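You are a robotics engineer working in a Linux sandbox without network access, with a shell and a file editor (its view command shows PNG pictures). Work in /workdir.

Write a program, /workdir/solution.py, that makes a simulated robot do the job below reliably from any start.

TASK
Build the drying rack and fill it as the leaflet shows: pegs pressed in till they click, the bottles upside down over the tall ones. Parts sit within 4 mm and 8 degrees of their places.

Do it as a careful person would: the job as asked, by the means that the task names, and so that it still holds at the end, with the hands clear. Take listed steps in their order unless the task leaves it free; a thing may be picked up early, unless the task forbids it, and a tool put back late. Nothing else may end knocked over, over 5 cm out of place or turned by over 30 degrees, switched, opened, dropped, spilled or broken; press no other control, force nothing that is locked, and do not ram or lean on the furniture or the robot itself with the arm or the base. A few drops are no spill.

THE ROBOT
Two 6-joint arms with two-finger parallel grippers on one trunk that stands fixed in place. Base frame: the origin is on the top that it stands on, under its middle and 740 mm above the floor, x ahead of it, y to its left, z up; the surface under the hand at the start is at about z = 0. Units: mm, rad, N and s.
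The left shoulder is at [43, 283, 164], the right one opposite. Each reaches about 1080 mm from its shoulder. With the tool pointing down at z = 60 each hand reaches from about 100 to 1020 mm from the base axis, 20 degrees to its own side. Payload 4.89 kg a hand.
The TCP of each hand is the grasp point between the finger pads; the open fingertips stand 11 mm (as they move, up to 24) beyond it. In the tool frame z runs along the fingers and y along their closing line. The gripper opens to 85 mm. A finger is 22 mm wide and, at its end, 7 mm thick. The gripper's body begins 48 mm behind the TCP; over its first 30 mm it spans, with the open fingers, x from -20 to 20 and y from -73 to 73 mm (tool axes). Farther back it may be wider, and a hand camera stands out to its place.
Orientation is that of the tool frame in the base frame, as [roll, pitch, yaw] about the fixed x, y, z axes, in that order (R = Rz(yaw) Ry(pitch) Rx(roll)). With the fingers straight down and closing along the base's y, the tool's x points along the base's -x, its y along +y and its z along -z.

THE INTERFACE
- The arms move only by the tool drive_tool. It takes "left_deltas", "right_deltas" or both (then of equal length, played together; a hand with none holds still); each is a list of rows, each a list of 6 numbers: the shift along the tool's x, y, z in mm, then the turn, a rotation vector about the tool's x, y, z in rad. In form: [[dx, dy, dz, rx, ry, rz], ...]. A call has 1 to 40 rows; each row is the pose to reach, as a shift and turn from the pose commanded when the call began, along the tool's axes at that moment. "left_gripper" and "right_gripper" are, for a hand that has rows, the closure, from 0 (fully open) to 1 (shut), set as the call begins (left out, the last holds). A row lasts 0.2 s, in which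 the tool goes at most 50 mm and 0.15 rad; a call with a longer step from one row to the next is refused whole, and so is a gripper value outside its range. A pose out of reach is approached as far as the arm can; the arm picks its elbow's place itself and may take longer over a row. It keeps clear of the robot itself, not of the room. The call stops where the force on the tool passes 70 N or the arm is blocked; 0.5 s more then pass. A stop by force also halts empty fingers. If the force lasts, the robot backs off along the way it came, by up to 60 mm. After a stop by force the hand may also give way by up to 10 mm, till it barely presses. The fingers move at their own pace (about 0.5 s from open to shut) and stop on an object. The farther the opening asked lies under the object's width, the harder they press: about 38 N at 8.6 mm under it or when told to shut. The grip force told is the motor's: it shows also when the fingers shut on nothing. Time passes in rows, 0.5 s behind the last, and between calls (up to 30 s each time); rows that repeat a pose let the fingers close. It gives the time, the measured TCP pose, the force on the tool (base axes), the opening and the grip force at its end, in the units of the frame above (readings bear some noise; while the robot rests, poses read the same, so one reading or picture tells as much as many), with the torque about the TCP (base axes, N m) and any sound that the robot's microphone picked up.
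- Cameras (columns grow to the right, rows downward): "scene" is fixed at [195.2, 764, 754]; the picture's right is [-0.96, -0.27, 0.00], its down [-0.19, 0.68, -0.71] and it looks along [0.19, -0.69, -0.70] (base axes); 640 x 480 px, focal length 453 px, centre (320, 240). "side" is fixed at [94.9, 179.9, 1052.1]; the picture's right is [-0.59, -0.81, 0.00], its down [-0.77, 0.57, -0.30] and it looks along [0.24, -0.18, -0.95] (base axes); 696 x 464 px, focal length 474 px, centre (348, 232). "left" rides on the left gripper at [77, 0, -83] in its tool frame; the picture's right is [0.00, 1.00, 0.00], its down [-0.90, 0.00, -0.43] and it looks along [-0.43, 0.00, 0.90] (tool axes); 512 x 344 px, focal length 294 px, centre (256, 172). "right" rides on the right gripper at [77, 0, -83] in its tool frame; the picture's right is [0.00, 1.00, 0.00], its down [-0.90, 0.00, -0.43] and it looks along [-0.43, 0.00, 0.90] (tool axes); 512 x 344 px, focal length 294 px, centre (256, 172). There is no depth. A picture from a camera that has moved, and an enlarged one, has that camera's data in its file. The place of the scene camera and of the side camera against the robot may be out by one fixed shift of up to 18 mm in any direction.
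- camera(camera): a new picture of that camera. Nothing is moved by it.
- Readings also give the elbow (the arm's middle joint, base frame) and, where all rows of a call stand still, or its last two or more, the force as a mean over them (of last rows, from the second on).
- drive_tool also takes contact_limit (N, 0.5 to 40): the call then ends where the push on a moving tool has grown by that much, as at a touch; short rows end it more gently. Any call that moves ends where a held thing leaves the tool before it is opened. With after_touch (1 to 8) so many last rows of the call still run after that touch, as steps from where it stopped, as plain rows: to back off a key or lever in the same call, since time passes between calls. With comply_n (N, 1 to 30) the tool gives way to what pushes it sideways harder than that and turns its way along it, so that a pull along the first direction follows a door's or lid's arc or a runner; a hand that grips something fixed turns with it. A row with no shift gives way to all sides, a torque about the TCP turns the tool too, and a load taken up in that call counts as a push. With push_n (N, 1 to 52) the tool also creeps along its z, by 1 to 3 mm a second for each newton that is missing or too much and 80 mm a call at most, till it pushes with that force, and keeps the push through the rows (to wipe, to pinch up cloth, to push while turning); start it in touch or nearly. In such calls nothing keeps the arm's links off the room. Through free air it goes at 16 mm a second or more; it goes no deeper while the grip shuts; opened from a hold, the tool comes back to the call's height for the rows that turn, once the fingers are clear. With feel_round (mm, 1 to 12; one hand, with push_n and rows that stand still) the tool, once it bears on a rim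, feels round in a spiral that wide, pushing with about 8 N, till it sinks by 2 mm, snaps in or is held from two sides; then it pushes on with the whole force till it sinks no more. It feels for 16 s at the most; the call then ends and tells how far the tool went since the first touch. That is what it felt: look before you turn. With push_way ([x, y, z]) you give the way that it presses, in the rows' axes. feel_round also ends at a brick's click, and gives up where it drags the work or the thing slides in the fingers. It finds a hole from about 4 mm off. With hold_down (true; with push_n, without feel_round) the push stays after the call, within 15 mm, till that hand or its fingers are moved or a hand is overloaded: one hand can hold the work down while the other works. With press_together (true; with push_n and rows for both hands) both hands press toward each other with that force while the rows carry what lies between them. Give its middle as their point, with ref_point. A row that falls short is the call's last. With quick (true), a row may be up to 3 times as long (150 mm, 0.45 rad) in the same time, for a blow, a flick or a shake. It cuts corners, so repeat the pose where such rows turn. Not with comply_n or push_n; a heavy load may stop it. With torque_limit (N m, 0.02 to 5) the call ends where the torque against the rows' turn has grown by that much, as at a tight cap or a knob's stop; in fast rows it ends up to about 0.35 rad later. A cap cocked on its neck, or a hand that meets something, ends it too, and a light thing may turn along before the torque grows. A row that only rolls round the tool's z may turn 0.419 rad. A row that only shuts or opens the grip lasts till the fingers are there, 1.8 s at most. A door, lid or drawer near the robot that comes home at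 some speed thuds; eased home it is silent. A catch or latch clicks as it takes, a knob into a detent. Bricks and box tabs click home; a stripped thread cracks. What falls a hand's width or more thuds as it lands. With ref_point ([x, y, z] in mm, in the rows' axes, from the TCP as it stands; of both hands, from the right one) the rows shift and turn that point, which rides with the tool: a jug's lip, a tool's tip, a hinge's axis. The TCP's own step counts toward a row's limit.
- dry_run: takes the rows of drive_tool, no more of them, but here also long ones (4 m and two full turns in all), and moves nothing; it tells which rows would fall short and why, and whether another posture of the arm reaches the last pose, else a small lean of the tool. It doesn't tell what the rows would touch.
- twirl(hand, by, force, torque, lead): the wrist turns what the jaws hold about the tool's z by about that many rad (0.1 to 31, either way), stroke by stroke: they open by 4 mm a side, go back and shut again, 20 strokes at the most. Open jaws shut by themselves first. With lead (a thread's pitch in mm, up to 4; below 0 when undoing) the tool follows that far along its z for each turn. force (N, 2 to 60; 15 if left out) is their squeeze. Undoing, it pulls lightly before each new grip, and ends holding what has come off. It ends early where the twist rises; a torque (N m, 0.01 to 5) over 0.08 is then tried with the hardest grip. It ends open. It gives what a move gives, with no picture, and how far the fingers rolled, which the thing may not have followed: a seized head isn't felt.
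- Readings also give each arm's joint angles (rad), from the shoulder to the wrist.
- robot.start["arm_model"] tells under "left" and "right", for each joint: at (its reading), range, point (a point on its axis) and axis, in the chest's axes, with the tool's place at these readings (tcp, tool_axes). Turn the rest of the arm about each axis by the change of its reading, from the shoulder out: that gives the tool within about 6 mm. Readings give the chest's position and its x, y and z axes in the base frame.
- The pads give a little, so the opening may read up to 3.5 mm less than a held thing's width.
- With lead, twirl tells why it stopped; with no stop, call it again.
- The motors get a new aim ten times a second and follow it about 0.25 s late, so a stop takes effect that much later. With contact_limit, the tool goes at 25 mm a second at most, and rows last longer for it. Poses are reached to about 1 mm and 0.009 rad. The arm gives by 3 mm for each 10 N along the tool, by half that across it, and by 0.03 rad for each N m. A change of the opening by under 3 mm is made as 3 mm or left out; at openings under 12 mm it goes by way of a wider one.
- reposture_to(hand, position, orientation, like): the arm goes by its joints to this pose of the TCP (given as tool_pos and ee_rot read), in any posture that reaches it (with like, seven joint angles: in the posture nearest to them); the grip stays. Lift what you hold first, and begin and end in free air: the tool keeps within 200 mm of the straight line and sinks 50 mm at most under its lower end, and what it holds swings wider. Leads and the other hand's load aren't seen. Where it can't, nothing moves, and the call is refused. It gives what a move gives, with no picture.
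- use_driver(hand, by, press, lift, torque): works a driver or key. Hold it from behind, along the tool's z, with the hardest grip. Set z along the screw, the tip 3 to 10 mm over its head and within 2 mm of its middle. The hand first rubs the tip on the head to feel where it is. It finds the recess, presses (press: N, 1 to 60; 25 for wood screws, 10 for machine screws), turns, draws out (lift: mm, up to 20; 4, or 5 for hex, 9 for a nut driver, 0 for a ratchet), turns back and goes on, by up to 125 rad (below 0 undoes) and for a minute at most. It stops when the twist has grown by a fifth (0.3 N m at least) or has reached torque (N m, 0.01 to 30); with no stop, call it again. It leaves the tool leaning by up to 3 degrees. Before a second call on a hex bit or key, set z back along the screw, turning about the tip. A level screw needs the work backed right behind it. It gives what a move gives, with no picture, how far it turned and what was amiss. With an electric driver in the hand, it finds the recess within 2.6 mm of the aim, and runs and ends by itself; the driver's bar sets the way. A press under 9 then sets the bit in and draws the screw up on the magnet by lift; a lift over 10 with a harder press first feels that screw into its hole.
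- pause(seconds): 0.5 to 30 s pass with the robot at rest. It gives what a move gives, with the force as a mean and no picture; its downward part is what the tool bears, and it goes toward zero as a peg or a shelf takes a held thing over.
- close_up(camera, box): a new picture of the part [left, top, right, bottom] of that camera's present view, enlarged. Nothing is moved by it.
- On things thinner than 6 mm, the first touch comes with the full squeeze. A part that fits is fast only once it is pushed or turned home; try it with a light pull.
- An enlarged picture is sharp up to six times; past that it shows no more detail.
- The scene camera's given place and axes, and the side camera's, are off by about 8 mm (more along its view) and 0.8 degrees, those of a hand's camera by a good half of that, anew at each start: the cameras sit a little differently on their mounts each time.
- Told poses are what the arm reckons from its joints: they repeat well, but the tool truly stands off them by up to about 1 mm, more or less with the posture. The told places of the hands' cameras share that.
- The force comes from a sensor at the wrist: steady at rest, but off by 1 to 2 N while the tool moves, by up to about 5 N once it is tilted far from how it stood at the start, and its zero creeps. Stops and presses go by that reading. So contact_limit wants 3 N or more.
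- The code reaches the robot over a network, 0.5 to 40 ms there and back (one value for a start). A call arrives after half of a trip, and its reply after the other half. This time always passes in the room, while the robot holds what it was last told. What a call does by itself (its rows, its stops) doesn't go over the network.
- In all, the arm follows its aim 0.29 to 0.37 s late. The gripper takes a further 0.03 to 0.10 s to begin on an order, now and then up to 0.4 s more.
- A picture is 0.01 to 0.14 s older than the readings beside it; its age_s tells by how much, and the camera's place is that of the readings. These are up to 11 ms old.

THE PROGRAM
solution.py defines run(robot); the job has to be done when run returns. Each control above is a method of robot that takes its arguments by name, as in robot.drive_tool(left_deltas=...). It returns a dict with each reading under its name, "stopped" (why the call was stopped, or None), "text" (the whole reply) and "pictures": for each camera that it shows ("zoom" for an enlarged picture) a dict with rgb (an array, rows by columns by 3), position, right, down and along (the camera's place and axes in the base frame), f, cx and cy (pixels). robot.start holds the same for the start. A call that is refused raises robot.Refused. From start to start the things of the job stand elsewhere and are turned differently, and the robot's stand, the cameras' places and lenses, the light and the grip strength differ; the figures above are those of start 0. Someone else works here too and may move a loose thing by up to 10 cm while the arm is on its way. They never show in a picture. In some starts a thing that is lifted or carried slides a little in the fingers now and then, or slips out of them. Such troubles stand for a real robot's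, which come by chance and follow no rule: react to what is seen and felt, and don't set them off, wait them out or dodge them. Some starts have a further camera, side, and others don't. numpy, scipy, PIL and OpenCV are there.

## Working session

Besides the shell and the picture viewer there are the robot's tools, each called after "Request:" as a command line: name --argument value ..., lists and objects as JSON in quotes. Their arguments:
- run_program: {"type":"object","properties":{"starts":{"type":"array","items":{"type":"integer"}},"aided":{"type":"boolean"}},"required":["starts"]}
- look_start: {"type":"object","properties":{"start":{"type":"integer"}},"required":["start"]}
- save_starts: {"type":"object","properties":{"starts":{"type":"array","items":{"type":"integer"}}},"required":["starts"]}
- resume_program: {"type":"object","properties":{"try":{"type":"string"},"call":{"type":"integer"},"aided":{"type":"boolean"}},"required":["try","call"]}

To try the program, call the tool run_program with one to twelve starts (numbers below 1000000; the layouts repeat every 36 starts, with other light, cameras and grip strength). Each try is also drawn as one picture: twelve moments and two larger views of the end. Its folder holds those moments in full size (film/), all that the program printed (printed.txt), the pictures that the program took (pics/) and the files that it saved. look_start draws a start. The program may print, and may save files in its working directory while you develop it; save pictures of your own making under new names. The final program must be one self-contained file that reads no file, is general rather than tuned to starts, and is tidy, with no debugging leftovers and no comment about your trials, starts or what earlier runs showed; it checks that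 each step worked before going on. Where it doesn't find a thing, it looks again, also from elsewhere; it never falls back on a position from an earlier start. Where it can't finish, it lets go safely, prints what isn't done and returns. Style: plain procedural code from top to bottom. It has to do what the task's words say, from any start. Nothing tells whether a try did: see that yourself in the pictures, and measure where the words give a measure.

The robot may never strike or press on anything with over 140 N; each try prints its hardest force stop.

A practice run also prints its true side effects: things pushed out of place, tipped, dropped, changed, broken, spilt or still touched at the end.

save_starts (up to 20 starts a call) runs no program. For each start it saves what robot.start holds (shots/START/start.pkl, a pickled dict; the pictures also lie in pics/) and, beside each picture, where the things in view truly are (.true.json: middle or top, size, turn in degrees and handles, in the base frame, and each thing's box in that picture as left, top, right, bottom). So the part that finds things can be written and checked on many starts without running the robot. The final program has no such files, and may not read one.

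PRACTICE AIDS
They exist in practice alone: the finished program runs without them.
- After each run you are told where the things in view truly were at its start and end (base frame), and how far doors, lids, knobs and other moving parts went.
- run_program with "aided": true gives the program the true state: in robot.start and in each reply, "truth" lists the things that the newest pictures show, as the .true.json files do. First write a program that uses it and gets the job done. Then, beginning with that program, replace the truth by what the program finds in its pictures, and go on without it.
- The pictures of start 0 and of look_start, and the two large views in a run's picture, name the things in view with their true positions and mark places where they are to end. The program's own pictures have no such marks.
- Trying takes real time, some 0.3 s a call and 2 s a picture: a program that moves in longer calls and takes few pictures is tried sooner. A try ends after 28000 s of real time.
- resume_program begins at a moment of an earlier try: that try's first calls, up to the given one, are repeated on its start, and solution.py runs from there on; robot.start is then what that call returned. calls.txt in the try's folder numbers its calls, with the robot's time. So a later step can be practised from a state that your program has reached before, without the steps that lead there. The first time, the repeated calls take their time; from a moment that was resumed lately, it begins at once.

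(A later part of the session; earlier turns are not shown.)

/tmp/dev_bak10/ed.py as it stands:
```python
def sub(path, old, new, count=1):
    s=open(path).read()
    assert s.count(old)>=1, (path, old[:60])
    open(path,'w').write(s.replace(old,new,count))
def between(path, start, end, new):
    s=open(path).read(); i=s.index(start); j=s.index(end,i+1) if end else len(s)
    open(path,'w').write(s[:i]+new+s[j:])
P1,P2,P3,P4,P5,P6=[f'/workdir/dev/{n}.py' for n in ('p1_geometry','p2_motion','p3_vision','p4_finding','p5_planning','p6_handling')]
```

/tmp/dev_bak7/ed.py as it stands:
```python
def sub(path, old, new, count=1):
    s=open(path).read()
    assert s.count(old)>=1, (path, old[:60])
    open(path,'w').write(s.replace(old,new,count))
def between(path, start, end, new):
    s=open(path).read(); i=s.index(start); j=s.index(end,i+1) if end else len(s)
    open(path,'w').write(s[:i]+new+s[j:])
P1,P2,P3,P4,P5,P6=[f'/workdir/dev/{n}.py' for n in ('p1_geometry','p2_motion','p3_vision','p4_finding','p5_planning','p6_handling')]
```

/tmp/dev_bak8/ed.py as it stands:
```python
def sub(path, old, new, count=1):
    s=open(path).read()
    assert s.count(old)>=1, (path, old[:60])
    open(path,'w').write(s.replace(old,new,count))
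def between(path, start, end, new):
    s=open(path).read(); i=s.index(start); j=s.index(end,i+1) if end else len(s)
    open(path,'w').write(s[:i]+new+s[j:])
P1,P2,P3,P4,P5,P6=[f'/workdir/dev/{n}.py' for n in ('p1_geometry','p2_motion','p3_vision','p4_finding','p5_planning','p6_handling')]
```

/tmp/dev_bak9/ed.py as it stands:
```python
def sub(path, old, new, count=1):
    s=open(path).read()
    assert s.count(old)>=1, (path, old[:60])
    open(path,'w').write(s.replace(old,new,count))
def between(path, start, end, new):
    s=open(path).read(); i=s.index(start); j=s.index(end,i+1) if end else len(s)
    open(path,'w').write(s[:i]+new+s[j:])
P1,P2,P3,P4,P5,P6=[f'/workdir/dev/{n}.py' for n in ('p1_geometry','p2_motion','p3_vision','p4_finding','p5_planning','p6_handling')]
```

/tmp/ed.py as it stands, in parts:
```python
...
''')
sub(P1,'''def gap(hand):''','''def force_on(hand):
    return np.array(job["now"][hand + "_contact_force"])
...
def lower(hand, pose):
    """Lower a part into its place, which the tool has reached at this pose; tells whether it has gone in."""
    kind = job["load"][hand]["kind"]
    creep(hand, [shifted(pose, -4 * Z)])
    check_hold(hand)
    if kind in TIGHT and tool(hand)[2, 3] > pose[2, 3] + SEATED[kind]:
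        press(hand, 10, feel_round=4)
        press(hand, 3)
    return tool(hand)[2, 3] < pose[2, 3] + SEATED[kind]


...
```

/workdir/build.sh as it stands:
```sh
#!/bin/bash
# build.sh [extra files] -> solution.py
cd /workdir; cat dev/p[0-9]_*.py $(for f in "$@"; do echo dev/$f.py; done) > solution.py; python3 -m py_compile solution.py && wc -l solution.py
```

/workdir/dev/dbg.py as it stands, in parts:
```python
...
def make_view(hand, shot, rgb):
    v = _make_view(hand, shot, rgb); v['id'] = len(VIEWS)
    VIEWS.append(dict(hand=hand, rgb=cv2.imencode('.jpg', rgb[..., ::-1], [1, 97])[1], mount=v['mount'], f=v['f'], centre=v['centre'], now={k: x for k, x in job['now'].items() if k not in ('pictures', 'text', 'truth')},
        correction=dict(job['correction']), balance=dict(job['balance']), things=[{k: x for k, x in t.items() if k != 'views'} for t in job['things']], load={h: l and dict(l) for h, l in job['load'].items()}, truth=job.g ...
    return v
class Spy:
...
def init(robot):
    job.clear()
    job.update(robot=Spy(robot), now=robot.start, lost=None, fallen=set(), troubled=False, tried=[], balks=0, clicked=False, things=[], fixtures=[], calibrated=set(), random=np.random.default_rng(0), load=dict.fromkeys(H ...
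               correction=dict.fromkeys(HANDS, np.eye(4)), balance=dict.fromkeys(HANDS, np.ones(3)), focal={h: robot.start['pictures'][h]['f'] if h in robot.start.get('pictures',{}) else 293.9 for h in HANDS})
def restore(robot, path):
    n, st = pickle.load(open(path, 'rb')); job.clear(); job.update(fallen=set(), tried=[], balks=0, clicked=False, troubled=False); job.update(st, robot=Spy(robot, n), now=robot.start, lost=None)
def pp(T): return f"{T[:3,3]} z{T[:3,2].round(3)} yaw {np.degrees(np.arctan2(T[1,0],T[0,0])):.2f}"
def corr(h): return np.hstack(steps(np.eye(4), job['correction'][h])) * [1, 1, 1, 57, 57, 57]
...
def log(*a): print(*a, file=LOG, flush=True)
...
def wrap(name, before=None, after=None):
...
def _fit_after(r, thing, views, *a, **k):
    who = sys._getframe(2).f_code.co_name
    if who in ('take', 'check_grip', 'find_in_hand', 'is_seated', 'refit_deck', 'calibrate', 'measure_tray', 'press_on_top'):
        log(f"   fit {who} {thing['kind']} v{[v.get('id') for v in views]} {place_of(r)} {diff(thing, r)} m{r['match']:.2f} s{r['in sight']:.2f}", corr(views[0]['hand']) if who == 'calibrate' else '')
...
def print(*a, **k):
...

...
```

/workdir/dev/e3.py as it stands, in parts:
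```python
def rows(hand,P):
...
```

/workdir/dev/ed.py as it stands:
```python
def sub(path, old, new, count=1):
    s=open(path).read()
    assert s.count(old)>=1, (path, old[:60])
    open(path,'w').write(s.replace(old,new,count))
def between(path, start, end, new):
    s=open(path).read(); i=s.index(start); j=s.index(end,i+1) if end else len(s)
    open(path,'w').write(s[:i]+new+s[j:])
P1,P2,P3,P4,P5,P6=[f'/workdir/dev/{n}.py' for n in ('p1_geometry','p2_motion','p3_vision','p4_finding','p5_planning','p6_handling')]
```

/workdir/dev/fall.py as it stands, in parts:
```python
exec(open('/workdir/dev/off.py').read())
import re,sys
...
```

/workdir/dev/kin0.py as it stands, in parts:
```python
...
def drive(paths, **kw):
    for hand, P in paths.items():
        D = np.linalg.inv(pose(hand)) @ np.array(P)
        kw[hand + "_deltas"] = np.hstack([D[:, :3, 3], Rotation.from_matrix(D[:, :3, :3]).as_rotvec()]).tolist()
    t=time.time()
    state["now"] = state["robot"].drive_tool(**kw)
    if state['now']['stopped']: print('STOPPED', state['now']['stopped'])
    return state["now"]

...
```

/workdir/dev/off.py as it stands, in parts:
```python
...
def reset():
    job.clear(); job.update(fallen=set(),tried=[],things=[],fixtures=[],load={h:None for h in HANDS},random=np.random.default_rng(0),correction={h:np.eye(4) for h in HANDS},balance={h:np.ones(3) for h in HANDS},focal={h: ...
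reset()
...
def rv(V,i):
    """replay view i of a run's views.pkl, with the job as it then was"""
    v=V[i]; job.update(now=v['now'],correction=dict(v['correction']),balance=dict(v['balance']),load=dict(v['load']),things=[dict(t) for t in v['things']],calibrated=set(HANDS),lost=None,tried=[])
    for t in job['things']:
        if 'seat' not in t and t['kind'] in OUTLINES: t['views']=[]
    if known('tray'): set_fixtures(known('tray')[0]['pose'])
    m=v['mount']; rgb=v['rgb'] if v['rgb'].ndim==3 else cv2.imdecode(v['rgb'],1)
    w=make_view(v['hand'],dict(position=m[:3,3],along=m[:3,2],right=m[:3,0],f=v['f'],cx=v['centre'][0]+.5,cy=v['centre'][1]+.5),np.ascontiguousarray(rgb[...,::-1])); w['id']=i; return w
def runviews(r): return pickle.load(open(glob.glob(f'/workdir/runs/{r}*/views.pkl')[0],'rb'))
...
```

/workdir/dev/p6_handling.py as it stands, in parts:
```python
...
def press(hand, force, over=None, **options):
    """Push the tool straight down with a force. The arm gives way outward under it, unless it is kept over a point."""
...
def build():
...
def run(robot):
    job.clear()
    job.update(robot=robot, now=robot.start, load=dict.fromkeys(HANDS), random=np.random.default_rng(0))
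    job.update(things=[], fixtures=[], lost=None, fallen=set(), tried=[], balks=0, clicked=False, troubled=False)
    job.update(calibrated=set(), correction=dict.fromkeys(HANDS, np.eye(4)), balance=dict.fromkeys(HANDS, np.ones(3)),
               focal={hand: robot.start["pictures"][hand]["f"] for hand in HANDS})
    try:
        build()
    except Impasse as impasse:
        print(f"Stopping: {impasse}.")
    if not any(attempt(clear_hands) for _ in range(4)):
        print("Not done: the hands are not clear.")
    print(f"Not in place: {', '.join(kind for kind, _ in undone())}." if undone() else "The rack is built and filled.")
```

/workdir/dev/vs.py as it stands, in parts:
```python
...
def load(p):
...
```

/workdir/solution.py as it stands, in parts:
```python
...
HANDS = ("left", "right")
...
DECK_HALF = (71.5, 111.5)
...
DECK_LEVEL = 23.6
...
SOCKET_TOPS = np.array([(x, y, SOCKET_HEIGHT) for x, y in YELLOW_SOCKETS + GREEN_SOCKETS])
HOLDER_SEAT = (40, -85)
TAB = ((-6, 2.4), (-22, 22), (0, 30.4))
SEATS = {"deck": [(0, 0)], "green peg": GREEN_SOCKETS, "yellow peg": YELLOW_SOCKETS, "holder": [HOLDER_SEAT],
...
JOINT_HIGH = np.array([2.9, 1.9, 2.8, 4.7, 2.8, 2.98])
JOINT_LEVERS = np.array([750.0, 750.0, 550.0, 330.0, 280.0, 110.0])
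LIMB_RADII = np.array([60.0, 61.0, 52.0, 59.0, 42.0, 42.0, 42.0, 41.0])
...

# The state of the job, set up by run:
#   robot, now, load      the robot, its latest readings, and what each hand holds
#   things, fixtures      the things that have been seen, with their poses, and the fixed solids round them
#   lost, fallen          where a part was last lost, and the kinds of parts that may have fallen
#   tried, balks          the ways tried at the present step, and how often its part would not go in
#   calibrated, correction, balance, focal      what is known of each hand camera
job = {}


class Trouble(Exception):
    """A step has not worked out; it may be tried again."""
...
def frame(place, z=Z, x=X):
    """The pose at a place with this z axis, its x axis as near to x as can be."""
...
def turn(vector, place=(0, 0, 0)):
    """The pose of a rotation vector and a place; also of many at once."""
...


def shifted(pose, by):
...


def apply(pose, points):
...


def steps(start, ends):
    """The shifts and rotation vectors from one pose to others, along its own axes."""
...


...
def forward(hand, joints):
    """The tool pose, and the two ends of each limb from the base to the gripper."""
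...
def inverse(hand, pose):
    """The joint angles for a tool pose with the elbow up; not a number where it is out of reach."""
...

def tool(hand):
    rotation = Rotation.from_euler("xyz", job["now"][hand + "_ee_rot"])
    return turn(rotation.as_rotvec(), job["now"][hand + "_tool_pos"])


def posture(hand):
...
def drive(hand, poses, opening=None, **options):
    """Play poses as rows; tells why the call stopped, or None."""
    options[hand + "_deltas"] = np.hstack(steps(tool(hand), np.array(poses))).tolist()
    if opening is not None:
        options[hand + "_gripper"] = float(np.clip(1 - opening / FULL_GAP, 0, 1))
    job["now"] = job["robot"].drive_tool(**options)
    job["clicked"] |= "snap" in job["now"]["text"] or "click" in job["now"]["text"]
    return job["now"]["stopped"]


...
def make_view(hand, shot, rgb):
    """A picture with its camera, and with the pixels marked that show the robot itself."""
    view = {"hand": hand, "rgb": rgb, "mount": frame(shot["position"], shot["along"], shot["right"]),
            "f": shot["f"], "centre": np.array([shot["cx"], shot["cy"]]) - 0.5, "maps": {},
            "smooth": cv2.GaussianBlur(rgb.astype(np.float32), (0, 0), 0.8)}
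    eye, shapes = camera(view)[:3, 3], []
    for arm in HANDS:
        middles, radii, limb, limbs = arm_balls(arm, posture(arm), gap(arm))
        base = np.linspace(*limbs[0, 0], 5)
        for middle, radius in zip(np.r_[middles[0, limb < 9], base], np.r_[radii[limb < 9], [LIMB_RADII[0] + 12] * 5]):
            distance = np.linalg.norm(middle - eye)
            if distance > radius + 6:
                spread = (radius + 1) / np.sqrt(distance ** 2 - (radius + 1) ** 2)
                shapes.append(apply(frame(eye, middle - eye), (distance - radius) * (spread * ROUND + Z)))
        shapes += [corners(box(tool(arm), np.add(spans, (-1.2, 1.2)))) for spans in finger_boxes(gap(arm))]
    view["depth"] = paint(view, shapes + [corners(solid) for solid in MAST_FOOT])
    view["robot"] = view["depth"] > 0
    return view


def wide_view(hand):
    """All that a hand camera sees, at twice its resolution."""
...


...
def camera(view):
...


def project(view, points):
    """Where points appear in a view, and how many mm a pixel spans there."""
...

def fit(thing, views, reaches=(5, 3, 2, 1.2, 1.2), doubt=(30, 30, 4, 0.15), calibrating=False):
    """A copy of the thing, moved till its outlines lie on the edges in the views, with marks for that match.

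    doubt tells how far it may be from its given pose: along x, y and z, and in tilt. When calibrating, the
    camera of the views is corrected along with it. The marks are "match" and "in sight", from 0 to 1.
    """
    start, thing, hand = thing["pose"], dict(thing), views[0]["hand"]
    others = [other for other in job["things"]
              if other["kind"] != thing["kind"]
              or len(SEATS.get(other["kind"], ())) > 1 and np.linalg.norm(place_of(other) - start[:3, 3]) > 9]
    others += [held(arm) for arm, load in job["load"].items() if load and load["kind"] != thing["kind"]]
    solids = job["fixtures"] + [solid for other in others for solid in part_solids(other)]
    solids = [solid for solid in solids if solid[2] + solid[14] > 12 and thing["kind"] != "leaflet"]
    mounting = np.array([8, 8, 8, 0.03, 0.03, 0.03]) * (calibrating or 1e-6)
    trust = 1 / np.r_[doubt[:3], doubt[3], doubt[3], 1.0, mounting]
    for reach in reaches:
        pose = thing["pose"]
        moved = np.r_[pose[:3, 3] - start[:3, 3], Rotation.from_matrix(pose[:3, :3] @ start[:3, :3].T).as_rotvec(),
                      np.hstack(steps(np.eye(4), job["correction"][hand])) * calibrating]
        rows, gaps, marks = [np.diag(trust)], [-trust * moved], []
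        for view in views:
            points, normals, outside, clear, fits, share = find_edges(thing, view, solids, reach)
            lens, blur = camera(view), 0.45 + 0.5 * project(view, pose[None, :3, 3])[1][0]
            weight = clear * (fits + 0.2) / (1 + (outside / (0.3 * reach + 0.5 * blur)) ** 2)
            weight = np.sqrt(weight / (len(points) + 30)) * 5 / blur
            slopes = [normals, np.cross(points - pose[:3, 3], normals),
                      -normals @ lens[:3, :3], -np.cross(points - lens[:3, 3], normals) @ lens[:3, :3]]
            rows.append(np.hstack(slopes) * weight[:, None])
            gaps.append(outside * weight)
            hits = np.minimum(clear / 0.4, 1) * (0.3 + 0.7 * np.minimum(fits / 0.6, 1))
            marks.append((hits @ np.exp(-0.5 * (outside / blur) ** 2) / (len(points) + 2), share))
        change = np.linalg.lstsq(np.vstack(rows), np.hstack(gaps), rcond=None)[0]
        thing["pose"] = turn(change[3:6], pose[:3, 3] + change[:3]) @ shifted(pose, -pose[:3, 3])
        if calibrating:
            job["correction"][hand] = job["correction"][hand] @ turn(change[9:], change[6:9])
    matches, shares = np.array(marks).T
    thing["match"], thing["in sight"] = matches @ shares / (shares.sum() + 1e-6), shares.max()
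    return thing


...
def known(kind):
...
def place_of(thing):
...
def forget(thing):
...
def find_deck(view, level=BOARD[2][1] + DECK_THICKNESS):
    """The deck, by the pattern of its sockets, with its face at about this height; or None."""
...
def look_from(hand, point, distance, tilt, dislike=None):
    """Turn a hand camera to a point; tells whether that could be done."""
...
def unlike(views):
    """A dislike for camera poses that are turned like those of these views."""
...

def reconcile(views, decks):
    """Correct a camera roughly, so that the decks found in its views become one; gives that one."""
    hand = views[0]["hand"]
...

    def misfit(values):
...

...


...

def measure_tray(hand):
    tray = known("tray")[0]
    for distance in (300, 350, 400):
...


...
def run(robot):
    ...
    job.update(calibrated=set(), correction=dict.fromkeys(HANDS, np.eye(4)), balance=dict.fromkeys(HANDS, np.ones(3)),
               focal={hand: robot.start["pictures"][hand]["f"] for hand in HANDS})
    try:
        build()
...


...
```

```bash
cd /workdir && cp -r dev /tmp/dev_bak11 && python3 - <<'EOF'
import sys; sys.path.insert(0,'dev')
from ed import *
sub(P1,'''HOLDER_SEAT = (40, -85)
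''','''DECK_MARKS = np.r_[SOCKET_TOPS, [(x * DECK_HALF[0], y * DECK_HALF[1], 0) for x in (1, -1) for y in (1, -1)]]
HOLDER_SEAT = (40, -85)
''')
between(P1,'# The state of the job','job = {}','''# The state of the job, set up by run:
#   robot, now, load      the robot, its latest readings, and what each hand holds
#   things, fixtures      the things that have been seen, with their poses, and the fixed solids round them
#   board, overview       the pose of the board, and the first views of it
#   lost, fallen          where a part was last lost, and the kinds of parts that may have fallen
#   tried, balks          the ways tried at the present step, and how often its part would not go in
#   clicked, troubled     whether the present peg has clicked, and whether the last step went wrong
#   offsets               how far the joints of each arm truly stand from their readings
#   calibrated, correction, balance, focal      what is known of each hand camera
''')
between(P1,'def tool(hand):','def force_on','''def stray(hand, joints):
    """The shift and turn from the told pose of a hand to its true one, in this posture."""
    return forward(hand, joints)[0] @ np.linalg.inv(forward(hand, joints - job["offsets"][hand])[0])


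def posture(hand):
    return np.delete(job["now"][hand + "_joint angles"], 2) + job["offsets"][hand]


def tool(hand):
    rotation = Rotation.from_euler("xyz", job["now"][hand + "_ee_rot"])
    return stray(hand, posture(hand)) @ turn(rotation.as_rotvec(), job["now"][hand + "_tool_pos"])


''')
sub(P2,'''    options[hand + "_deltas"] = np.hstack(steps(tool(hand), np.array(poses))).tolist()
''','''    poses = np.r_[[tool(hand)], poses]
    joints = inverse(hand, poses)
    told = np.linalg.inv(stray(hand, np.where(np.isnan(joints), posture(hand), joints))) @ poses
    options[hand + "_deltas"] = np.hstack(steps(told[0], told[1:])).round(6).tolist()
''')
sub(P3,'''    view = {"hand": hand, "rgb": rgb, "mount": frame(shot["position"], shot["along"], shot["right"]),
            "f": shot["f"], "centre": np.array([shot["cx"], shot["cy"]]) - 0.5, "maps": {},
            "smooth": cv2.GaussianBlur(rgb.astype(np.float32), (0, 0), 0.8)}
''','''    view = {"hand": hand, "posture": posture(hand), "f": shot["f"], "centre": np.array([shot["cx"], shot["cy"]]) - 0.5,
            "mount": stray(hand, posture(hand)) @ frame(shot["position"], shot["along"], shot["right"]),
            "rgb": rgb, "smooth": cv2.GaussianBlur(rgb.astype(np.float32), (0, 0), 0.8), "maps": {}}
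''')
between(P3,'def fit(thing, views','    others = [other','''def fit(thing, views, reaches=(5, 3, 2, 1.2, 1.2), doubt=(30, 30, 4, 0.15)):
    """A copy of the thing, moved till its outlines lie on the edges in the views, with marks for that match.

    doubt tells how far it may be from its given pose: along x, y and z, and in tilt. The marks are "match" and
    "in sight", from 0 to 1.
    """
    start, thing = thing["pose"], dict(thing)
''')
sub(P3,'''    mounting = np.array([8, 8, 8, 0.03, 0.03, 0.03]) * (calibrating or 1e-6)
    trust = 1 / np.r_[doubt[:3], doubt[3], doubt[3], 1.0, mounting]
''','''    trust = 1 / np.r_[doubt, doubt[3], 1.0]
''')
sub(P3,'''.as_rotvec(),
                      np.hstack(steps(np.eye(4), job["correction"][hand])) * calibrating]
''','''.as_rotvec()]
''')
sub(P3,'''            lens, blur = camera(view), 0.45 + 0.5''','''            blur = 0.45 + 0.5''')
sub(P3,'''            slopes = [normals, np.cross(points - pose[:3, 3], normals),
                      -normals @ lens[:3, :3], -np.cross(points - lens[:3, 3], normals) @ lens[:3, :3]]
            rows.append(np.hstack(slopes) * weight[:, None])
''','''            rows.append(np.hstack([normals, np.cross(points - pose[:3, 3], normals)]) * weight[:, None])
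''')
sub(P3,'''        thing["pose"] = turn(change[3:6], pose[:3, 3] + change[:3]) @ shifted(pose, -pose[:3, 3])
        if calibrating:
            job["correction"][hand] = job["correction"][hand] @ turn(change[9:], change[6:9])
''','''        thing["pose"] = turn(change[3:], pose[:3, 3] + change[:3]) @ shifted(pose, -pose[:3, 3])
''')
between(P6,'def reconcile(','def measure_tray','''def reconcile(views, decks, is_in_tray):
    """Correct a camera so that the decks found in its views become one.

    The joints of the arm may read a little off, which must not be put down to the camera. Gives the pose of the
    deck, the offsets of the joints, and by how many mm the worst view is still out.
    """
    hand, joints, start = views[0]["hand"], np.array([view["posture"] for view in views]), decks[0]["pose"]
    mounts = np.linalg.inv(forward(hand, joints)[0]) @ [view["mount"] for view in views]
    pixels, scales = zip(*[project(view, apply(deck["pose"], DECK_MARKS)) for view, deck in zip(views, decks)])
    doubts = np.array([(5, 5, 5, 0.03, 0.03, 0.03), (30, 30, 10, 0.05, 0.05, 1), (JOINT_DOUBT,) * 6])
    if is_in_tray:
        start, doubts[1, 2:5] = frame(np.r_[start[:2, 3], DECK_LEVEL], Z, start[:3, 0]), (0.05, 0.0003, 0.0003)

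    def misfit(shares):
        lens, deck, offsets = shares.reshape(3, 6) * doubts
        job["correction"][hand] = turn(lens[3:], lens[:3])
        marks = apply(start @ turn(deck[3:], deck[:3]), DECK_MARKS)
        lenses = forward(hand, joints + offsets)[0] @ mounts
        shown = np.array([project(dict(view, mount=mount), marks)[0] for view, mount in zip(views, lenses)])
        return (shown - pixels) * np.array(scales)[..., None]

    best = least_squares(lambda shares: np.r_[misfit(shares).ravel(), 0.4 * shares], np.zeros(18)).x
    _, deck, offsets = best.reshape(3, 6) * doubts
    return start @ turn(deck[3:], deck[:3]), offsets, np.sqrt((misfit(best) ** 2).mean((1, 2))).max()


def calibrate(hand):
    """Learn from views of the deck from all round how a camera sits on its mount, and any marked offsets of joints."""
    deck, views, decks, before = known("deck")[0], [], [], job["correction"][hand]
    job["offsets"][hand] = np.zeros(6)
    for distance, tilt in ((250, 0), (250, 30), (250, 30), (380, 0), (280, 30)) * 2:
        view = look_from(hand, place_of(deck), distance, tilt, unlike(views)) and wide_view(hand)
        sighted = view and find_deck(view, place_of(deck)[2])
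        if sighted:
            views.append(view)
            decks.append(fit(sighted, [view], (2, 1.2, 1.2), (30, 30, 30, 0.2)))
        if len(views) == 5:
            pose, offsets, misfit = reconcile(views, decks, "seat" in deck)
            if misfit < 0.7:
                deck["pose"], job["offsets"][hand] = pose, offsets * (np.abs(offsets).max() > 2 * JOINT_DOUBT)
                job["calibrated"].add(hand)
                return
            job["correction"][hand], views, decks = before, views[1:], decks[1:]
    if "views" in deck:
        forget(deck)
    raise Trouble(f"the {hand} camera could not be calibrated")


''')
sub(P1,'''JOINT_LEVERS =''','''JOINT_DOUBT = 0.0018
JOINT_LEVERS =''')
sub(P6,'''               focal={hand: robot.start["pictures"][hand]["f"] for hand in HANDS})
''','''               focal={hand: robot.start["pictures"][hand]["f"] for hand in HANDS}, offsets=dict.fromkeys(HANDS, 0))
''')
sub(P6,'''    job["offsets"][hand] = np.zeros(6)
''','''    job["offsets"][hand] = 0
''')
D='/workdir/dev/dbg.py'
sub(D,"job.update(fallen=set(), tried=[]","job.update(offsets=dict.fromkeys(HANDS, 0), fallen=set(), tried=[]")
sub(D,"job.update(robot=Spy(robot), now","job.update(offsets=dict.fromkeys(HANDS, 0), robot=Spy(robot), now")
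sub(D,"correction=dict(job['correction']),","offsets=dict(job['offsets']), correction=dict(job['correction']),")
sub(D,"'refit_deck', 'calibrate', ","'refit_deck', ")
open(D,'a').write('''wrap('reconcile', after=lambda r, views, decks, t: log('   reconcile', [v['id'] for v in views], np.array([d['match'] for d in decks]), r[0][:3, 3], 'offsets', np.degrees(r[1]), f'misfit {r[2]:.2f}', corr(views[0]['hand'])))\n''')
O='/workdir/dev/off.py'
sub(O,"job.update(fallen=set()","job.update(offsets=dict.fromkeys(HANDS,0),fallen=set()")
sub(O,"v=V[i]; job.update(","v=V[i]; job.update(offsets=v.get('offsets',dict.fromkeys(HANDS,0)),")
sub(O,"w['id']=i; return w","w['id']=i; w['mount']=m; return w")
EOF
cat > /tmp/t8.py <<'EOF'
exec(open('/workdir/dev/off.py').read())
R=pickle.load(open('/tmp/cal_all.pkl','rb')); A=[]
for name,out,c in R:
    for h in HANDS:
        S=out[h]
        for k in range(0,len(S)-3,8):
            s=S[k:k+5]
            for tray in (True,False):
                job['correction'][h]=np.eye(4); t=time.time()
                pose,off,mis=reconcile([dict(v,posture=q) for v,d,q in s],[{'pose':d} for v,d,q in s],tray)
                A.append((tray,np.degrees(abs(off).max()),mis,time.time()-t))
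                if abs(off).max()>0.003 or mis>0.35: print(name,h,tray,pose[:3,3],np.degrees(off),round(mis,2),np.hstack(steps(np.eye(4),job['correction'][h]))*[1,1,1,57,57,57])
A=np.array(A); print(len(A),A[A[:,0]>0].mean(0),A[A[:,0]==0].mean(0))
EOF
python3 /tmp/t8.py; ./build.sh; awk 'length>120' solution.py; python3 -m pyflakes solution.py 2>&1 | head
```

```text
039_start102 right True [318.63 -17.78  23.6 ] [ 0.    0.02  0.06  0.17 -0.39  0.  ] 0.14 [-1.27 -1.5  -3.47 -0.61  0.22  0.41]
039_start102 right False [318.54 -17.94  23.95] [ 0.    0.    0.07  0.13 -0.37  0.  ] 0.15 [-1.22 -1.19 -3.66 -0.56  0.22  0.36]
039_start102 right True [319.23 -17.42  23.6 ] [-0.    0.06 -0.03  0.12 -0.39  0.  ] 0.16 [-0.54 -1.68 -3.18 -0.62  0.07  0.36]
039_start102 right False [319.11 -17.61  23.65] [-0.    0.08 -0.02  0.1  -0.37  0.  ] 0.16 [-0.48 -1.71 -3.41 -0.65  0.06  0.3 ]
039_start102 right True [318.48 -18.15  23.6 ] [-0.    0.01  0.13  0.2  -0.36  0.  ] 0.27 [-1.01 -0.43 -3.71 -0.45  0.15  0.65]
039_start102 right False [318.39 -18.3   23.49] [-0.    0.05  0.11  0.15 -0.35  0.  ] 0.27 [-1.19 -0.18 -3.74 -0.42  0.19  0.69]
039_start102 right True [319.09 -17.27  23.6 ] [ 0.   -0.    0.03  0.15 -0.42 -0.  ] 0.2 [-0.32 -0.62 -2.84 -0.4   0.02  0.29]
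039_start102 right False [319.01 -17.47  23.07] [ 0.    0.09  0.04  0.18 -0.4  -0.  ] 0.19 [-0.24 -0.74 -2.97 -0.45  0.01  0.23]
88 [1.   0.1  0.16 0.03] [0.   0.09 0.14 0.03]
2221 solution.py
python3.13: No module named pyflakes
```

```bash
cd /workdir && python3 - <<'EOF'
import sys; sys.path.insert(0,'dev')
from ed import *
sub(P6,'''    job["offsets"][hand] = 0
''','''    job["offsets"][hand] = np.zeros(6)
''')
between(P6,'''    job.update(calibrated=set()''','''    try:
        build()''','''    job.update(calibrated=set(), offsets=dict.fromkeys(HANDS, np.zeros(6)), correction=dict.fromkeys(HANDS, np.eye(4)))
    job.update(balance=dict.fromkeys(HANDS, np.ones(3)))
    job.update(focal={hand: robot.start["pictures"][hand]["f"] for hand in HANDS})
''')
EOF
sed -n '/v\[89\]/,/v\[97\]/p' runs/039_start107/log.txt | grep -v "push_n" | cut -c1-190
```

```text
   fit refit_deck deck v[89] [322.82 -18.67  23.52] d[ 0.05 -0.76 -0.01] 0.0deg m0.82 s0.80 
   aim [ 281.84 -100.24   78.76] [ 281.6 -100.   103.7] [ 0.1 -0.2  0.7]
   #531 right {'contact_limit': 5.0} pos [281.7 -99.9  85.9] F [-0.4  0.   0.6] gap 12.4 grip 36.7 | stopped in row 7 (right hand): touch
   let go at [280.7  -99.16  48.76] tilt 0.0 lean 0 F [-0.4, -0.7, 3.2]
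checkpoint 7 call 538 time 757.9
take ['holder', (40, -85)] #538 t758
  plan holder [ 281.6  -371.56   36.21] z[0.   0.01 1.  ] m0.60: right put lean 15 pitch 15 grip [1.75 0.   4.7 ] open 40.5
  scan v90 right {'holder': 1, 'collar': 2, 'seal': 2, 'bottle': 3, 'brush': 1}
  scan v91 right {'holder': 1, 'collar': 2, 'seal': 2, 'bottle': 3, 'brush': 1}
  plan holder [ 282.6  -371.15   37.18] z[0.   0.01 1.  ] m0.84: right put lean 15 pitch 15 grip [1.75 0.   4.7 ] open 40.5
  scan v92 right {'holder': 1, 'collar': 2, 'seal': 2, 'bottle': 3, 'brush': 1}
   fit take holder v[93] [ 282.53 -371.38   39.19] d[ 0.   -0.4   1.84] 1.4deg m0.93 s1.00 
   fit take holder v[90, 91, 93] [ 282.54 -370.97   37.42] d[0.01 0.01 0.08] 0.0deg m0.83 s1.00 
   fit take holder v[94] [ 282.99 -371.34   37.6 ] d[ 0.46 -0.37  0.18] 1.3deg m0.65 s1.00 
   fit take holder v[90, 91, 93, 94] [ 282.56 -370.92   37.48] d[0.02 0.05 0.06] 0.1deg m0.80 s1.00 
   close right True err [0.15 0.09 0.22] gap 32.8 grip 35.9 F [1.8, -0.4, 0.7]
put ['right', (40, -85)] #559 t787
   fit check_grip holder v[95] [ 384.62 -108.87  166.57] d[-0.77  0.75  0.4 ] 0.2deg m0.82 s0.53 
   fit refit_deck deck v[96] [322.68 -18.25  23.52] d[-0.15  0.41 -0.  ] 0.0deg m0.82 s0.66 
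   #567 right {'contact_limit': 5.0} pos [ 364.9 -104.1   62.2] F [ 1.9 -0.3  1.2] gap 32.8 grip 36.4 | stopped in row 7 (right hand): touch
   let go at [ 365.73 -109.64   54.44] tilt 0.8 lean 14 F [0.2, 6.5, 0.5]
   fit refit_deck deck v[97] [323.84 -24.2   23.51] d[ 1.16 -5.95 -0.01] 0.0deg m0.73 s0.60 
```

```bash
cd /workdir && sed -n '/v\[96\]/,/v\[97\]/p' runs/039_start107/log.txt | cut -c1-190; for r in runs/03[89]*; do awk -v r=$r '/^put|^take|^lay|^hand/{p=0} /check_grip (holder)/{p=1; k=$3} p&&/contact_limit|push_n|let go/{print substr(r,6), $0}' $r/log.txt | sed 's/gap.*|//' | cut -c1-120; done | grep -v start107
```

```text
   fit refit_deck deck v[96] [322.68 -18.25  23.52] d[-0.15  0.41 -0.  ] 0.0deg m0.82 s0.66 
   #567 right {'contact_limit': 5.0} pos [ 364.9 -104.1   62.2] F [ 1.9 -0.3  1.2] gap 32.8 grip 36.4 | stopped in row 7 (right hand): touch
   #568 right {'push_n': 10} pos [ 365.1 -104.2   62. ] F [ 0.4 -1.3  9.2] gap 32.8 grip 36.3 | 
   #569 right {'push_n': 10} pos [ 365.  -104.3   61.9] F [3.4 0.9 8.6] gap 32.8 grip 35.7 | 
   #570 right {'push_n': 14} pos [ 365.3 -104.    61.5] F [ 3.5 -3.  13.7] gap 32.8 grip 36.3 | 
   #571 right {'push_n': 3} pos [ 364.9 -104.1   61.5] F [ 1.4 -0.7  3.3] gap 32.8 grip 35.8 | 
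   #572 right {'push_n': 10, 'feel_round': 4} pos [ 367.8 -109.2   58.1] F [-3.4  9.   9.4] gap 32.8 grip 35.6 | the right tool went since the first touch: [2.9, -4.9, -3.3]
   #573 right {'push_n': 3} pos [ 368.3 -110.3   58.4] F [0.2 6.5 0.5] gap 32.8 grip 36.0 | 
   let go at [ 365.73 -109.64   54.44] tilt 0.8 lean 14 F [0.2, 6.5, 0.5]
   fit refit_deck deck v[97] [323.84 -24.2   23.51] d[ 1.16 -5.95 -0.01] 0.0deg m0.73 s0.60 
038_start21    #559 left {'contact_limit': 5.0} pos [ 359.3 -101.5   59.7] F [ 0.3 -0.1  1. ]  stopped in row 7 (left ha
038_start21    let go at [ 360.1  -104.3    54.85] tilt 0.1 lean 15 F [0.3, -0.1, 1.0]
038_start22    #553 right {'contact_limit': 5.0} pos [ 360.3 -105.2   60.3] F [ 0.4 -0.1  0.4]  stopped in row 7 (right 
038_start22    let go at [ 360.35 -104.98   54.74] tilt 0.0 lean 0 F [0.4, -0.1, 0.4]
038_start24    #612 left {'contact_limit': 5.0} pos [ 359.4 -104.3   60. ] F [-0.5 -0.4  3. ]  stopped in row 7 (left ha
038_start24    let go at [ 359.34 -104.36   54.17] tilt 0.2 lean 0 F [-0.5, -0.4, 3.0]
038_start25    #661 left {'contact_limit': 5.0} pos [ 359.9 -108.3   59.8] F [ 0.4 -0.5  1.1]  stopped in row 7 (left ha
038_start25    let go at [ 359.78 -108.22   54.32] tilt 0.4 lean 0 F [0.4, -0.5, 1.1]
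038_start28    #545 right {'contact_limit': 5.0} pos [ 362.4 -105.7   62.5] F [ 1.1 -0.7  1.7]  stopped in row 7 (right 
038_start28    #546 right {'push_n': 10} pos [ 362.5 -105.7   62.4] F [-0.1 -0.6  9.7]  
038_start28    #547 right {'push_n': 10} pos [ 362.3 -105.6   62.4] F [ 0.3 -2.4  9.7]  
038_start28    #548 right {'push_n': 14} pos [ 362.3 -105.7   62.4] F [ 0.5 -0.2 14.6]  
038_start28    #549 right {'push_n': 3} pos [ 361.8 -105.9   62.9] F [ 1.5 -0.4  3.3]  
038_start28    #550 right {'push_n': 10, 'feel_round': 4} pos [ 364.9 -108.6   58.5] F [-5.8  5.4  9.9]  the right tool 
038_start28    #551 right {'push_n': 3} pos [ 364.9 -108.7   58.6] F [-3.5  5.4  1.3]  
038_start28    let go at [ 362.15 -108.1    54.01] tilt 1.1 lean 16 F [-3.5, 5.4, 1.3]
039_start101    #693 right {'contact_limit': 5.0} pos [ 361.  -105.2   59. ] F [ 0.5  0.4 -0.4]  stopped in row 7 (right
039_start101    let go at [ 358.45 -104.47   54.7 ] tilt 0.3 lean 15 F [0.5, 0.4, -0.4]
039_start102    #866 right {'contact_limit': 5.0} pos [ 360.1 -105.4   61.6] F [-0.5 -0.8  1. ]  stopped in row 7 (right
039_start102    let go at [ 361.03 -104.87   55.36] tilt 0.1 lean 1 F [-0.5, -0.8, 1.0]
039_start104    #507 left {'contact_limit': 5.0} pos [359.9 -52.8  58.5] F [ 1.3 -0.2  0.7]  stopped in row 7 (left hand
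039_start104    let go at [359.7  -52.59  54.06] tilt 0.3 lean 1 F [1.3, -0.2, 0.7]
039_start110    #510 right {'contact_limit': 5.0} pos [362.1 -55.5  58.8] F [ 0.5 -0.2  0.7]  stopped in row 7 (right ha
039_start110    let go at [359.14 -54.73  54.32] tilt 0.7 lean 14 F [0.5, -0.2, 0.7]
039_start23    #554 right {'contact_limit': 5.0} pos [362.4  45.7  60.3] F [ 0.4 -1.3  1.8]  stopped in row 7 (right han
039_start23    let go at [362.54  45.84  54.62] tilt 0.1 lean 0 F [0.4, -1.3, 1.8]
```

```bash
cd /workdir && python3 - <<'EOF'
import sys; sys.path.insert(0,'dev')
from ed import *
sub(P6,'''            press(hand, 10, feel_round=4)
            press(hand, 3)
''','''            press(hand, 10, feel_round=4)
            press(hand, 3, pose[:3, 3])
''')
EOF
grep -B5 -A2 '!! Trouble' runs/039_start107/log.txt | cut -c1-210; grep -B5 -A1 '!! Trouble' runs/038_start28/log.txt | cut -c1-250
```

```text
   fit take yellow peg v[66] [259.97 321.44  11.69] d[-0.17 -0.05  0.61] 0.1deg m0.94 s1.00 
   fit take yellow peg v[57, 64, 66] [259.68 321.28  12.83] d[-0.45 -0.21  1.75] 0.8deg m0.87 s1.00 
   fit take yellow peg v[67] [259.27 321.36  13.05] d[-0.41  0.09  0.21] 0.3deg m0.95 s1.00 
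   fit take yellow peg v[57, 64, 66, 67] [259.61 321.33  12.74] d[-0.07  0.05 -0.09] 0.1deg m0.88 s1.00 
   close right False err [0.   0.14 0.32] gap 0.0 grip 27.6 F [-0.2, -0.2, 0.4]
!! Trouble: the yellow peg was missed by the fingers. #404
survey [] #404 t560
  scan v68 left {'yellow peg': 2, 'holder': 1, 'collar': 2, 'seal': 2, 'bottle': 3, 'brush': 1}
--
   fit take seal v[115, 120, 122] [ 316.61 -277.18   17.03] d[ 0.13 -0.08 -0.08] 0.2deg m0.91 s1.00 
   fit take seal v[123] [ 316.32 -277.63   17.69] d[-0.28 -0.45  0.65] 0.6deg m0.96 s1.00 
   fit take seal v[115, 120, 122, 123] [ 316.55 -277.24   17.02] d[-0.06 -0.06 -0.01] 0.5deg m0.91 s1.00 
   close right True err [ 0.    0.73 -1.33] gap 26.8 grip 4.4 F [-1.0, 0.3, 5.7]
   #723 right {} pos [ 314.8 -277.9   64.2] F [ 0.2 -0.4 -0.2] gap 26.4 grip 4.0 | stopped in row 3 (right hand): the held thing left the tool; the commanded pose is now the measured one
!! Trouble: the right arm was stopped: stopped in row 3 (right hand): the held thing left the tool; the commanded pose is now the measured one. #723
put ['right', (-42, -81)] #724 t1006
   fit refit_deck deck v[124] [324.08 -23.93  23.53] d[ 0.42  0.28 -0.  ] 0.0deg m0.80 s0.53 
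--
checkpoint 12 call 742 time 1027.4
take ['bottle', (40, 84)] #742 t1027
  plan bottle [456.89  17.96  61.  ] z[ 0.05 -0.04  1.  ] m0.51: left put lean 3 pitch 0 grip [ 0.    0.   20.84] open 52.0
  scan v126 left {'bottle': 3, 'brush': 1}
   upended bottle
!! Trouble: the bottle is no longer where it was. #747
survey [] #747 t1034
  scan v127 left {'bottle': 3, 'brush': 1}
--
   seated bottle (40, 26) True
checkpoint 14 call 850 time 1203.6
take ['bottle', (40, -32)] #850 t1204
  plan bottle [ 499.23 -423.08   59.23] z[ 0.01 -0.01 -1.  ] m0.65: right hand over lean 1 pitch 180 grip [ 0.    0.   20.84] open 52.0
  scan v146 right {'brush': 1}
!! Trouble: the bottle is no longer where it was. #855
survey [] #855 t1209
  scan v147 right {'brush': 1}
   fit take yellow peg v[49] [279.3  222.03  12.98] d[-0.07  0.28  0.15] 0.9deg m0.95 s1.00 
   fit take yellow peg v[23, 47, 49] [279.42 221.77  12.66] d[ 0.04  0.02 -0.17] 0.1deg m0.90 s1.00 
   fit take yellow peg v[50] [278.75 222.02  12.92] d[-0.67  0.24  0.26] 0.8deg m0.96 s1.00 
   fit take yellow peg v[23, 47, 49, 50] [279.18 221.8   12.87] d[-0.23  0.02  0.21] 0.3deg m0.88 s1.00 
   close left False err [-0.11  0.06 -0.63] gap 0.0 grip 23.7 F [0.5, -0.2, 0.4]
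!! Trouble: the yellow peg was missed by the fingers. #304
survey [] #304 t371
```

```bash
cd /workdir && ./build.sh dbg e7 && wc -l solution.py && cat dev/e7.py && cat dev/dbg.py && ls runs | tail -8
```

```text
2315 solution.py
2315 solution.py
wrap('push_in', before=lambda h, pose: log('   aim', pose[:3, 3], tool(h)[:3, 3], force_on(h)))
TROUBLES[1] = 20
_run = run
def run(robot):
    try:
        _run(Spy(robot))
    except Abort as a:
        print('aborted', a)
    finally:
        dump(); import resource; log('end', job['robot'].n, job['now']['time'], 'MB', resource.getrusage(0).ru_maxrss / 1e3, 'cpu', time.process_time())


# ======== debug
import pickle, time, os
np.set_printoptions(suppress=True, precision=2, linewidth=200)
VIEWS = []
_make_view = make_view
def make_view(hand, shot, rgb):
    v = _make_view(hand, shot, rgb); v['id'] = len(VIEWS)
    VIEWS.append(dict(hand=hand, rgb=cv2.imencode('.jpg', rgb[..., ::-1], [1, 97])[1], mount=v['mount'], f=v['f'], centre=v['centre'], now={k: x for k, x in job['now'].items() if k not in ('pictures', 'text', 'truth')},
        offsets=dict(job['offsets']), correction=dict(job['correction']), balance=dict(job['balance']), things=[{k: x for k, x in t.items() if k != 'views'} for t in job['things']], load={h: l and dict(l) for h, l in job['load'].items()}, truth=job.get('truth'), call=job['robot'].n))
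    return v
class Spy:
    def __init__(s, r, n=0): s.r = r; s.n = n; s.start = r.start; s.Refused = r.Refused; s.loud = False
    def __getattr__(s, name):
        def call(**k):
            out = getattr(s.r, name)(**k); s.n += 1
            if 'truth' in out: job['truth'] = out['truth']
            if name == 'drive_tool' and (s.loud or out['stopped'] or 'push_n' in k or len([l for l in out['text'].split('\n') if not l.startswith(('left_', 'right_', 'chest', 'time', 'left joints allow', 'right joints allow', 'head pan', 'hardest press', 'stops so far'))])):
                h = 'left' if 'left_deltas' in k else 'right'
                extra = [l for l in out['text'].split('\n') if not l.startswith(('left_', 'right_', 'chest', 'time', 'left joints allow', 'right joints allow', 'head pan', 'hardest press', 'stops so far'))]
                log(f"   #{s.n} {h} { {a: round(b, 2) for a, b in k.items() if 'deltas' not in a and 'way' not in a} } pos {np.array(out[h+'_tool_pos'])} F {np.array(out[h+'_contact_force'])} gap {out[h+'_finger_gap']} grip {out[h+'_grip_force']} | {' / '.join(extra).replace('the force on the tool changed by as much as was asked; the commanded pose now lies on the row\'s line, as far along as the tool got', 'touch')[:300]}")
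            return out
        return call
def dump():
    pickle.dump(VIEWS, open('views.pkl', 'wb'))
def checkpoint(name):
    st = {k: v for k, v in job.items() if k not in ('robot', 'now')}
    st['things'] = [dict(t, views=[]) if 'views' in t else t for t in st['things']]
    pickle.dump((job['robot'].n, st), open(f'cp_{name}.pkl', 'wb')); log('checkpoint', name, 'call', job['robot'].n, 'time', job['now']['time'])
def init(robot):
    job.clear()
    job.update(offsets=dict.fromkeys(HANDS, 0), robot=Spy(robot), now=robot.start, lost=None, fallen=set(), troubled=False, tried=[], balks=0, clicked=False, things=[], fixtures=[], calibrated=set(), random=np.random.default_rng(0), load=dict.fromkeys(HANDS),
               correction=dict.fromkeys(HANDS, np.eye(4)), balance=dict.fromkeys(HANDS, np.ones(3)), focal={h: robot.start['pictures'][h]['f'] if h in robot.start.get('pictures',{}) else 293.9 for h in HANDS})
def restore(robot, path):
    n, st = pickle.load(open(path, 'rb')); job.clear(); job.update(offsets=dict.fromkeys(HANDS, 0), fallen=set(), tried=[], balks=0, clicked=False, troubled=False); job.update(st, robot=Spy(robot, n), now=robot.start, lost=None)
def pp(T): return f"{T[:3,3]} z{T[:3,2].round(3)} yaw {np.degrees(np.arctan2(T[1,0],T[0,0])):.2f}"
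def corr(h): return np.hstack(steps(np.eye(4), job['correction'][h])) * [1, 1, 1, 57, 57, 57]
def restore_view(robot, path, i):
    v = pickle.load(open(path, 'rb'))[i]; init(robot); job['robot'].n = v['call']
    job.update(correction=v['correction'], balance=v['balance'], load=v['load'], things=v['things'], calibrated=set(HANDS)); set_fixtures(known('tray')[0]['pose'])

LOG = open('log.txt', 'w')
def log(*a): print(*a, file=LOG, flush=True)
def diff(a, b): return f"d{place_of(b) - place_of(a)} {angle(a['pose'][:3,2], b['pose'][:3,2]):.1f}deg"
def wrap(name, before=None, after=None):
    f = globals()[name]
    def g(*a, **k):
        if before: before(*a, **k)
        r = f(*a, **k)
        if after: after(r, *a, **k)
        return r
    globals()[name] = g
import sys
def _fit_after(r, thing, views, *a, **k):
    who = sys._getframe(2).f_code.co_name
    if who in ('take', 'check_grip', 'find_in_hand', 'is_seated', 'refit_deck', 'measure_tray', 'press_on_top'):
        log(f"   fit {who} {thing['kind']} v{[v.get('id') for v in views]} {place_of(r)} {diff(thing, r)} m{r['match']:.2f} s{r['in sight']:.2f}", corr(views[0]['hand']) if who == 'calibrate' else '')
wrap('fit', after=_fit_after)
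wrap('plan', after=lambda w, t, *a: log(f"  plan {t['kind']} {place_of(t)} z{t['pose'][:3,2]} m{t.get('match', 0):.2f}:", w and f"{w['hand']} {w['use']} lean {angle(w['pose'][:3,2], -Z):.0f} pitch {angle(w['grip'][:3,2], -Z):.0f} grip {w['grip'][:3,3]} open {w['opening']}"))
wrap('close_on', after=lambda r, h, pose, kind, grip: log(f"   close {h} {r} err {steps(pose, tool(h))[0]} gap {gap(h)} grip {job['now'][h + '_grip_force']} F {job['now'][h + '_contact_force']}"))
for _n in ('take', 'put', 'hand_over', 'lay_aside', 'press_on_top', 'calibrate', 'survey', 'inspect', 'clear_hands'):
    wrap(_n, before=lambda *a, _n=_n, **k: log(f"{_n} {[x for x in a if isinstance(x, (str, tuple))]} #{job['robot'].n} t{job['now']['time']:.0f}"))
wrap('let_go', before=lambda h, o: log(f"   let go at {place_of(held(h))} tilt {angle(held(h)['pose'][:3,2], Z):.1f} lean {angle(tool(h)[:3,2], -Z):.0f} F {job['now'][h + '_contact_force']}"))
wrap('scan', after=lambda r, v: log(f"  scan v{v.get('id')} {v['hand']}", {k: len(loose(k)) for k in COLOUR if loose(k)}))
_print = print
def print(*a, **k):
    if 'file' not in k: _print('!!', *a, f"#{job['robot'].n}", file=LOG, flush=True)
    if 'file' not in k and sys.exc_info()[0] not in (None, Trouble, Impasse):
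        import traceback; traceback.print_exc(file=LOG); _print('EXCEPTION')
    _print(*a, **k)

class Abort(Exception): pass
TROUBLES = [0, 14]
def _count(ok, *a):
    TROUBLES[0] += not ok
    if TROUBLES[0] > TROUBLES[1]: raise Abort('too many troubles')
wrap('attempt', after=_count)
wrap('put', after=lambda r, *a: checkpoint(16 - len(undone())) if not os.path.exists(f'cp_{16 - len(undone())}.pkl') else None)
wrap('survey', after=lambda r, least, kinds: checkpoint('surveyed') if least > 1 else None)
wrap('is_seated', after=lambda r, kind, seat, v: log('   seated', kind, seat, r))
wrap('right_way_round', after=lambda r, t, v: log('   upended', t['kind']) if r['pose'][:3, 2] @ t['pose'][:3, 2] < 0 else None)
wrap('reconcile', after=lambda r, views, decks, t: log('   reconcile', [v['id'] for v in views], np.array([d['match'] for d in decks]), r[0][:3, 3], 'offsets', np.degrees(r[1]), f'misfit {r[2]:.2f}', corr(views[0]['hand'])))
038_start25
038_start28
039_start101
039_start102
039_start104
039_start107
039_start110
039_start23
```

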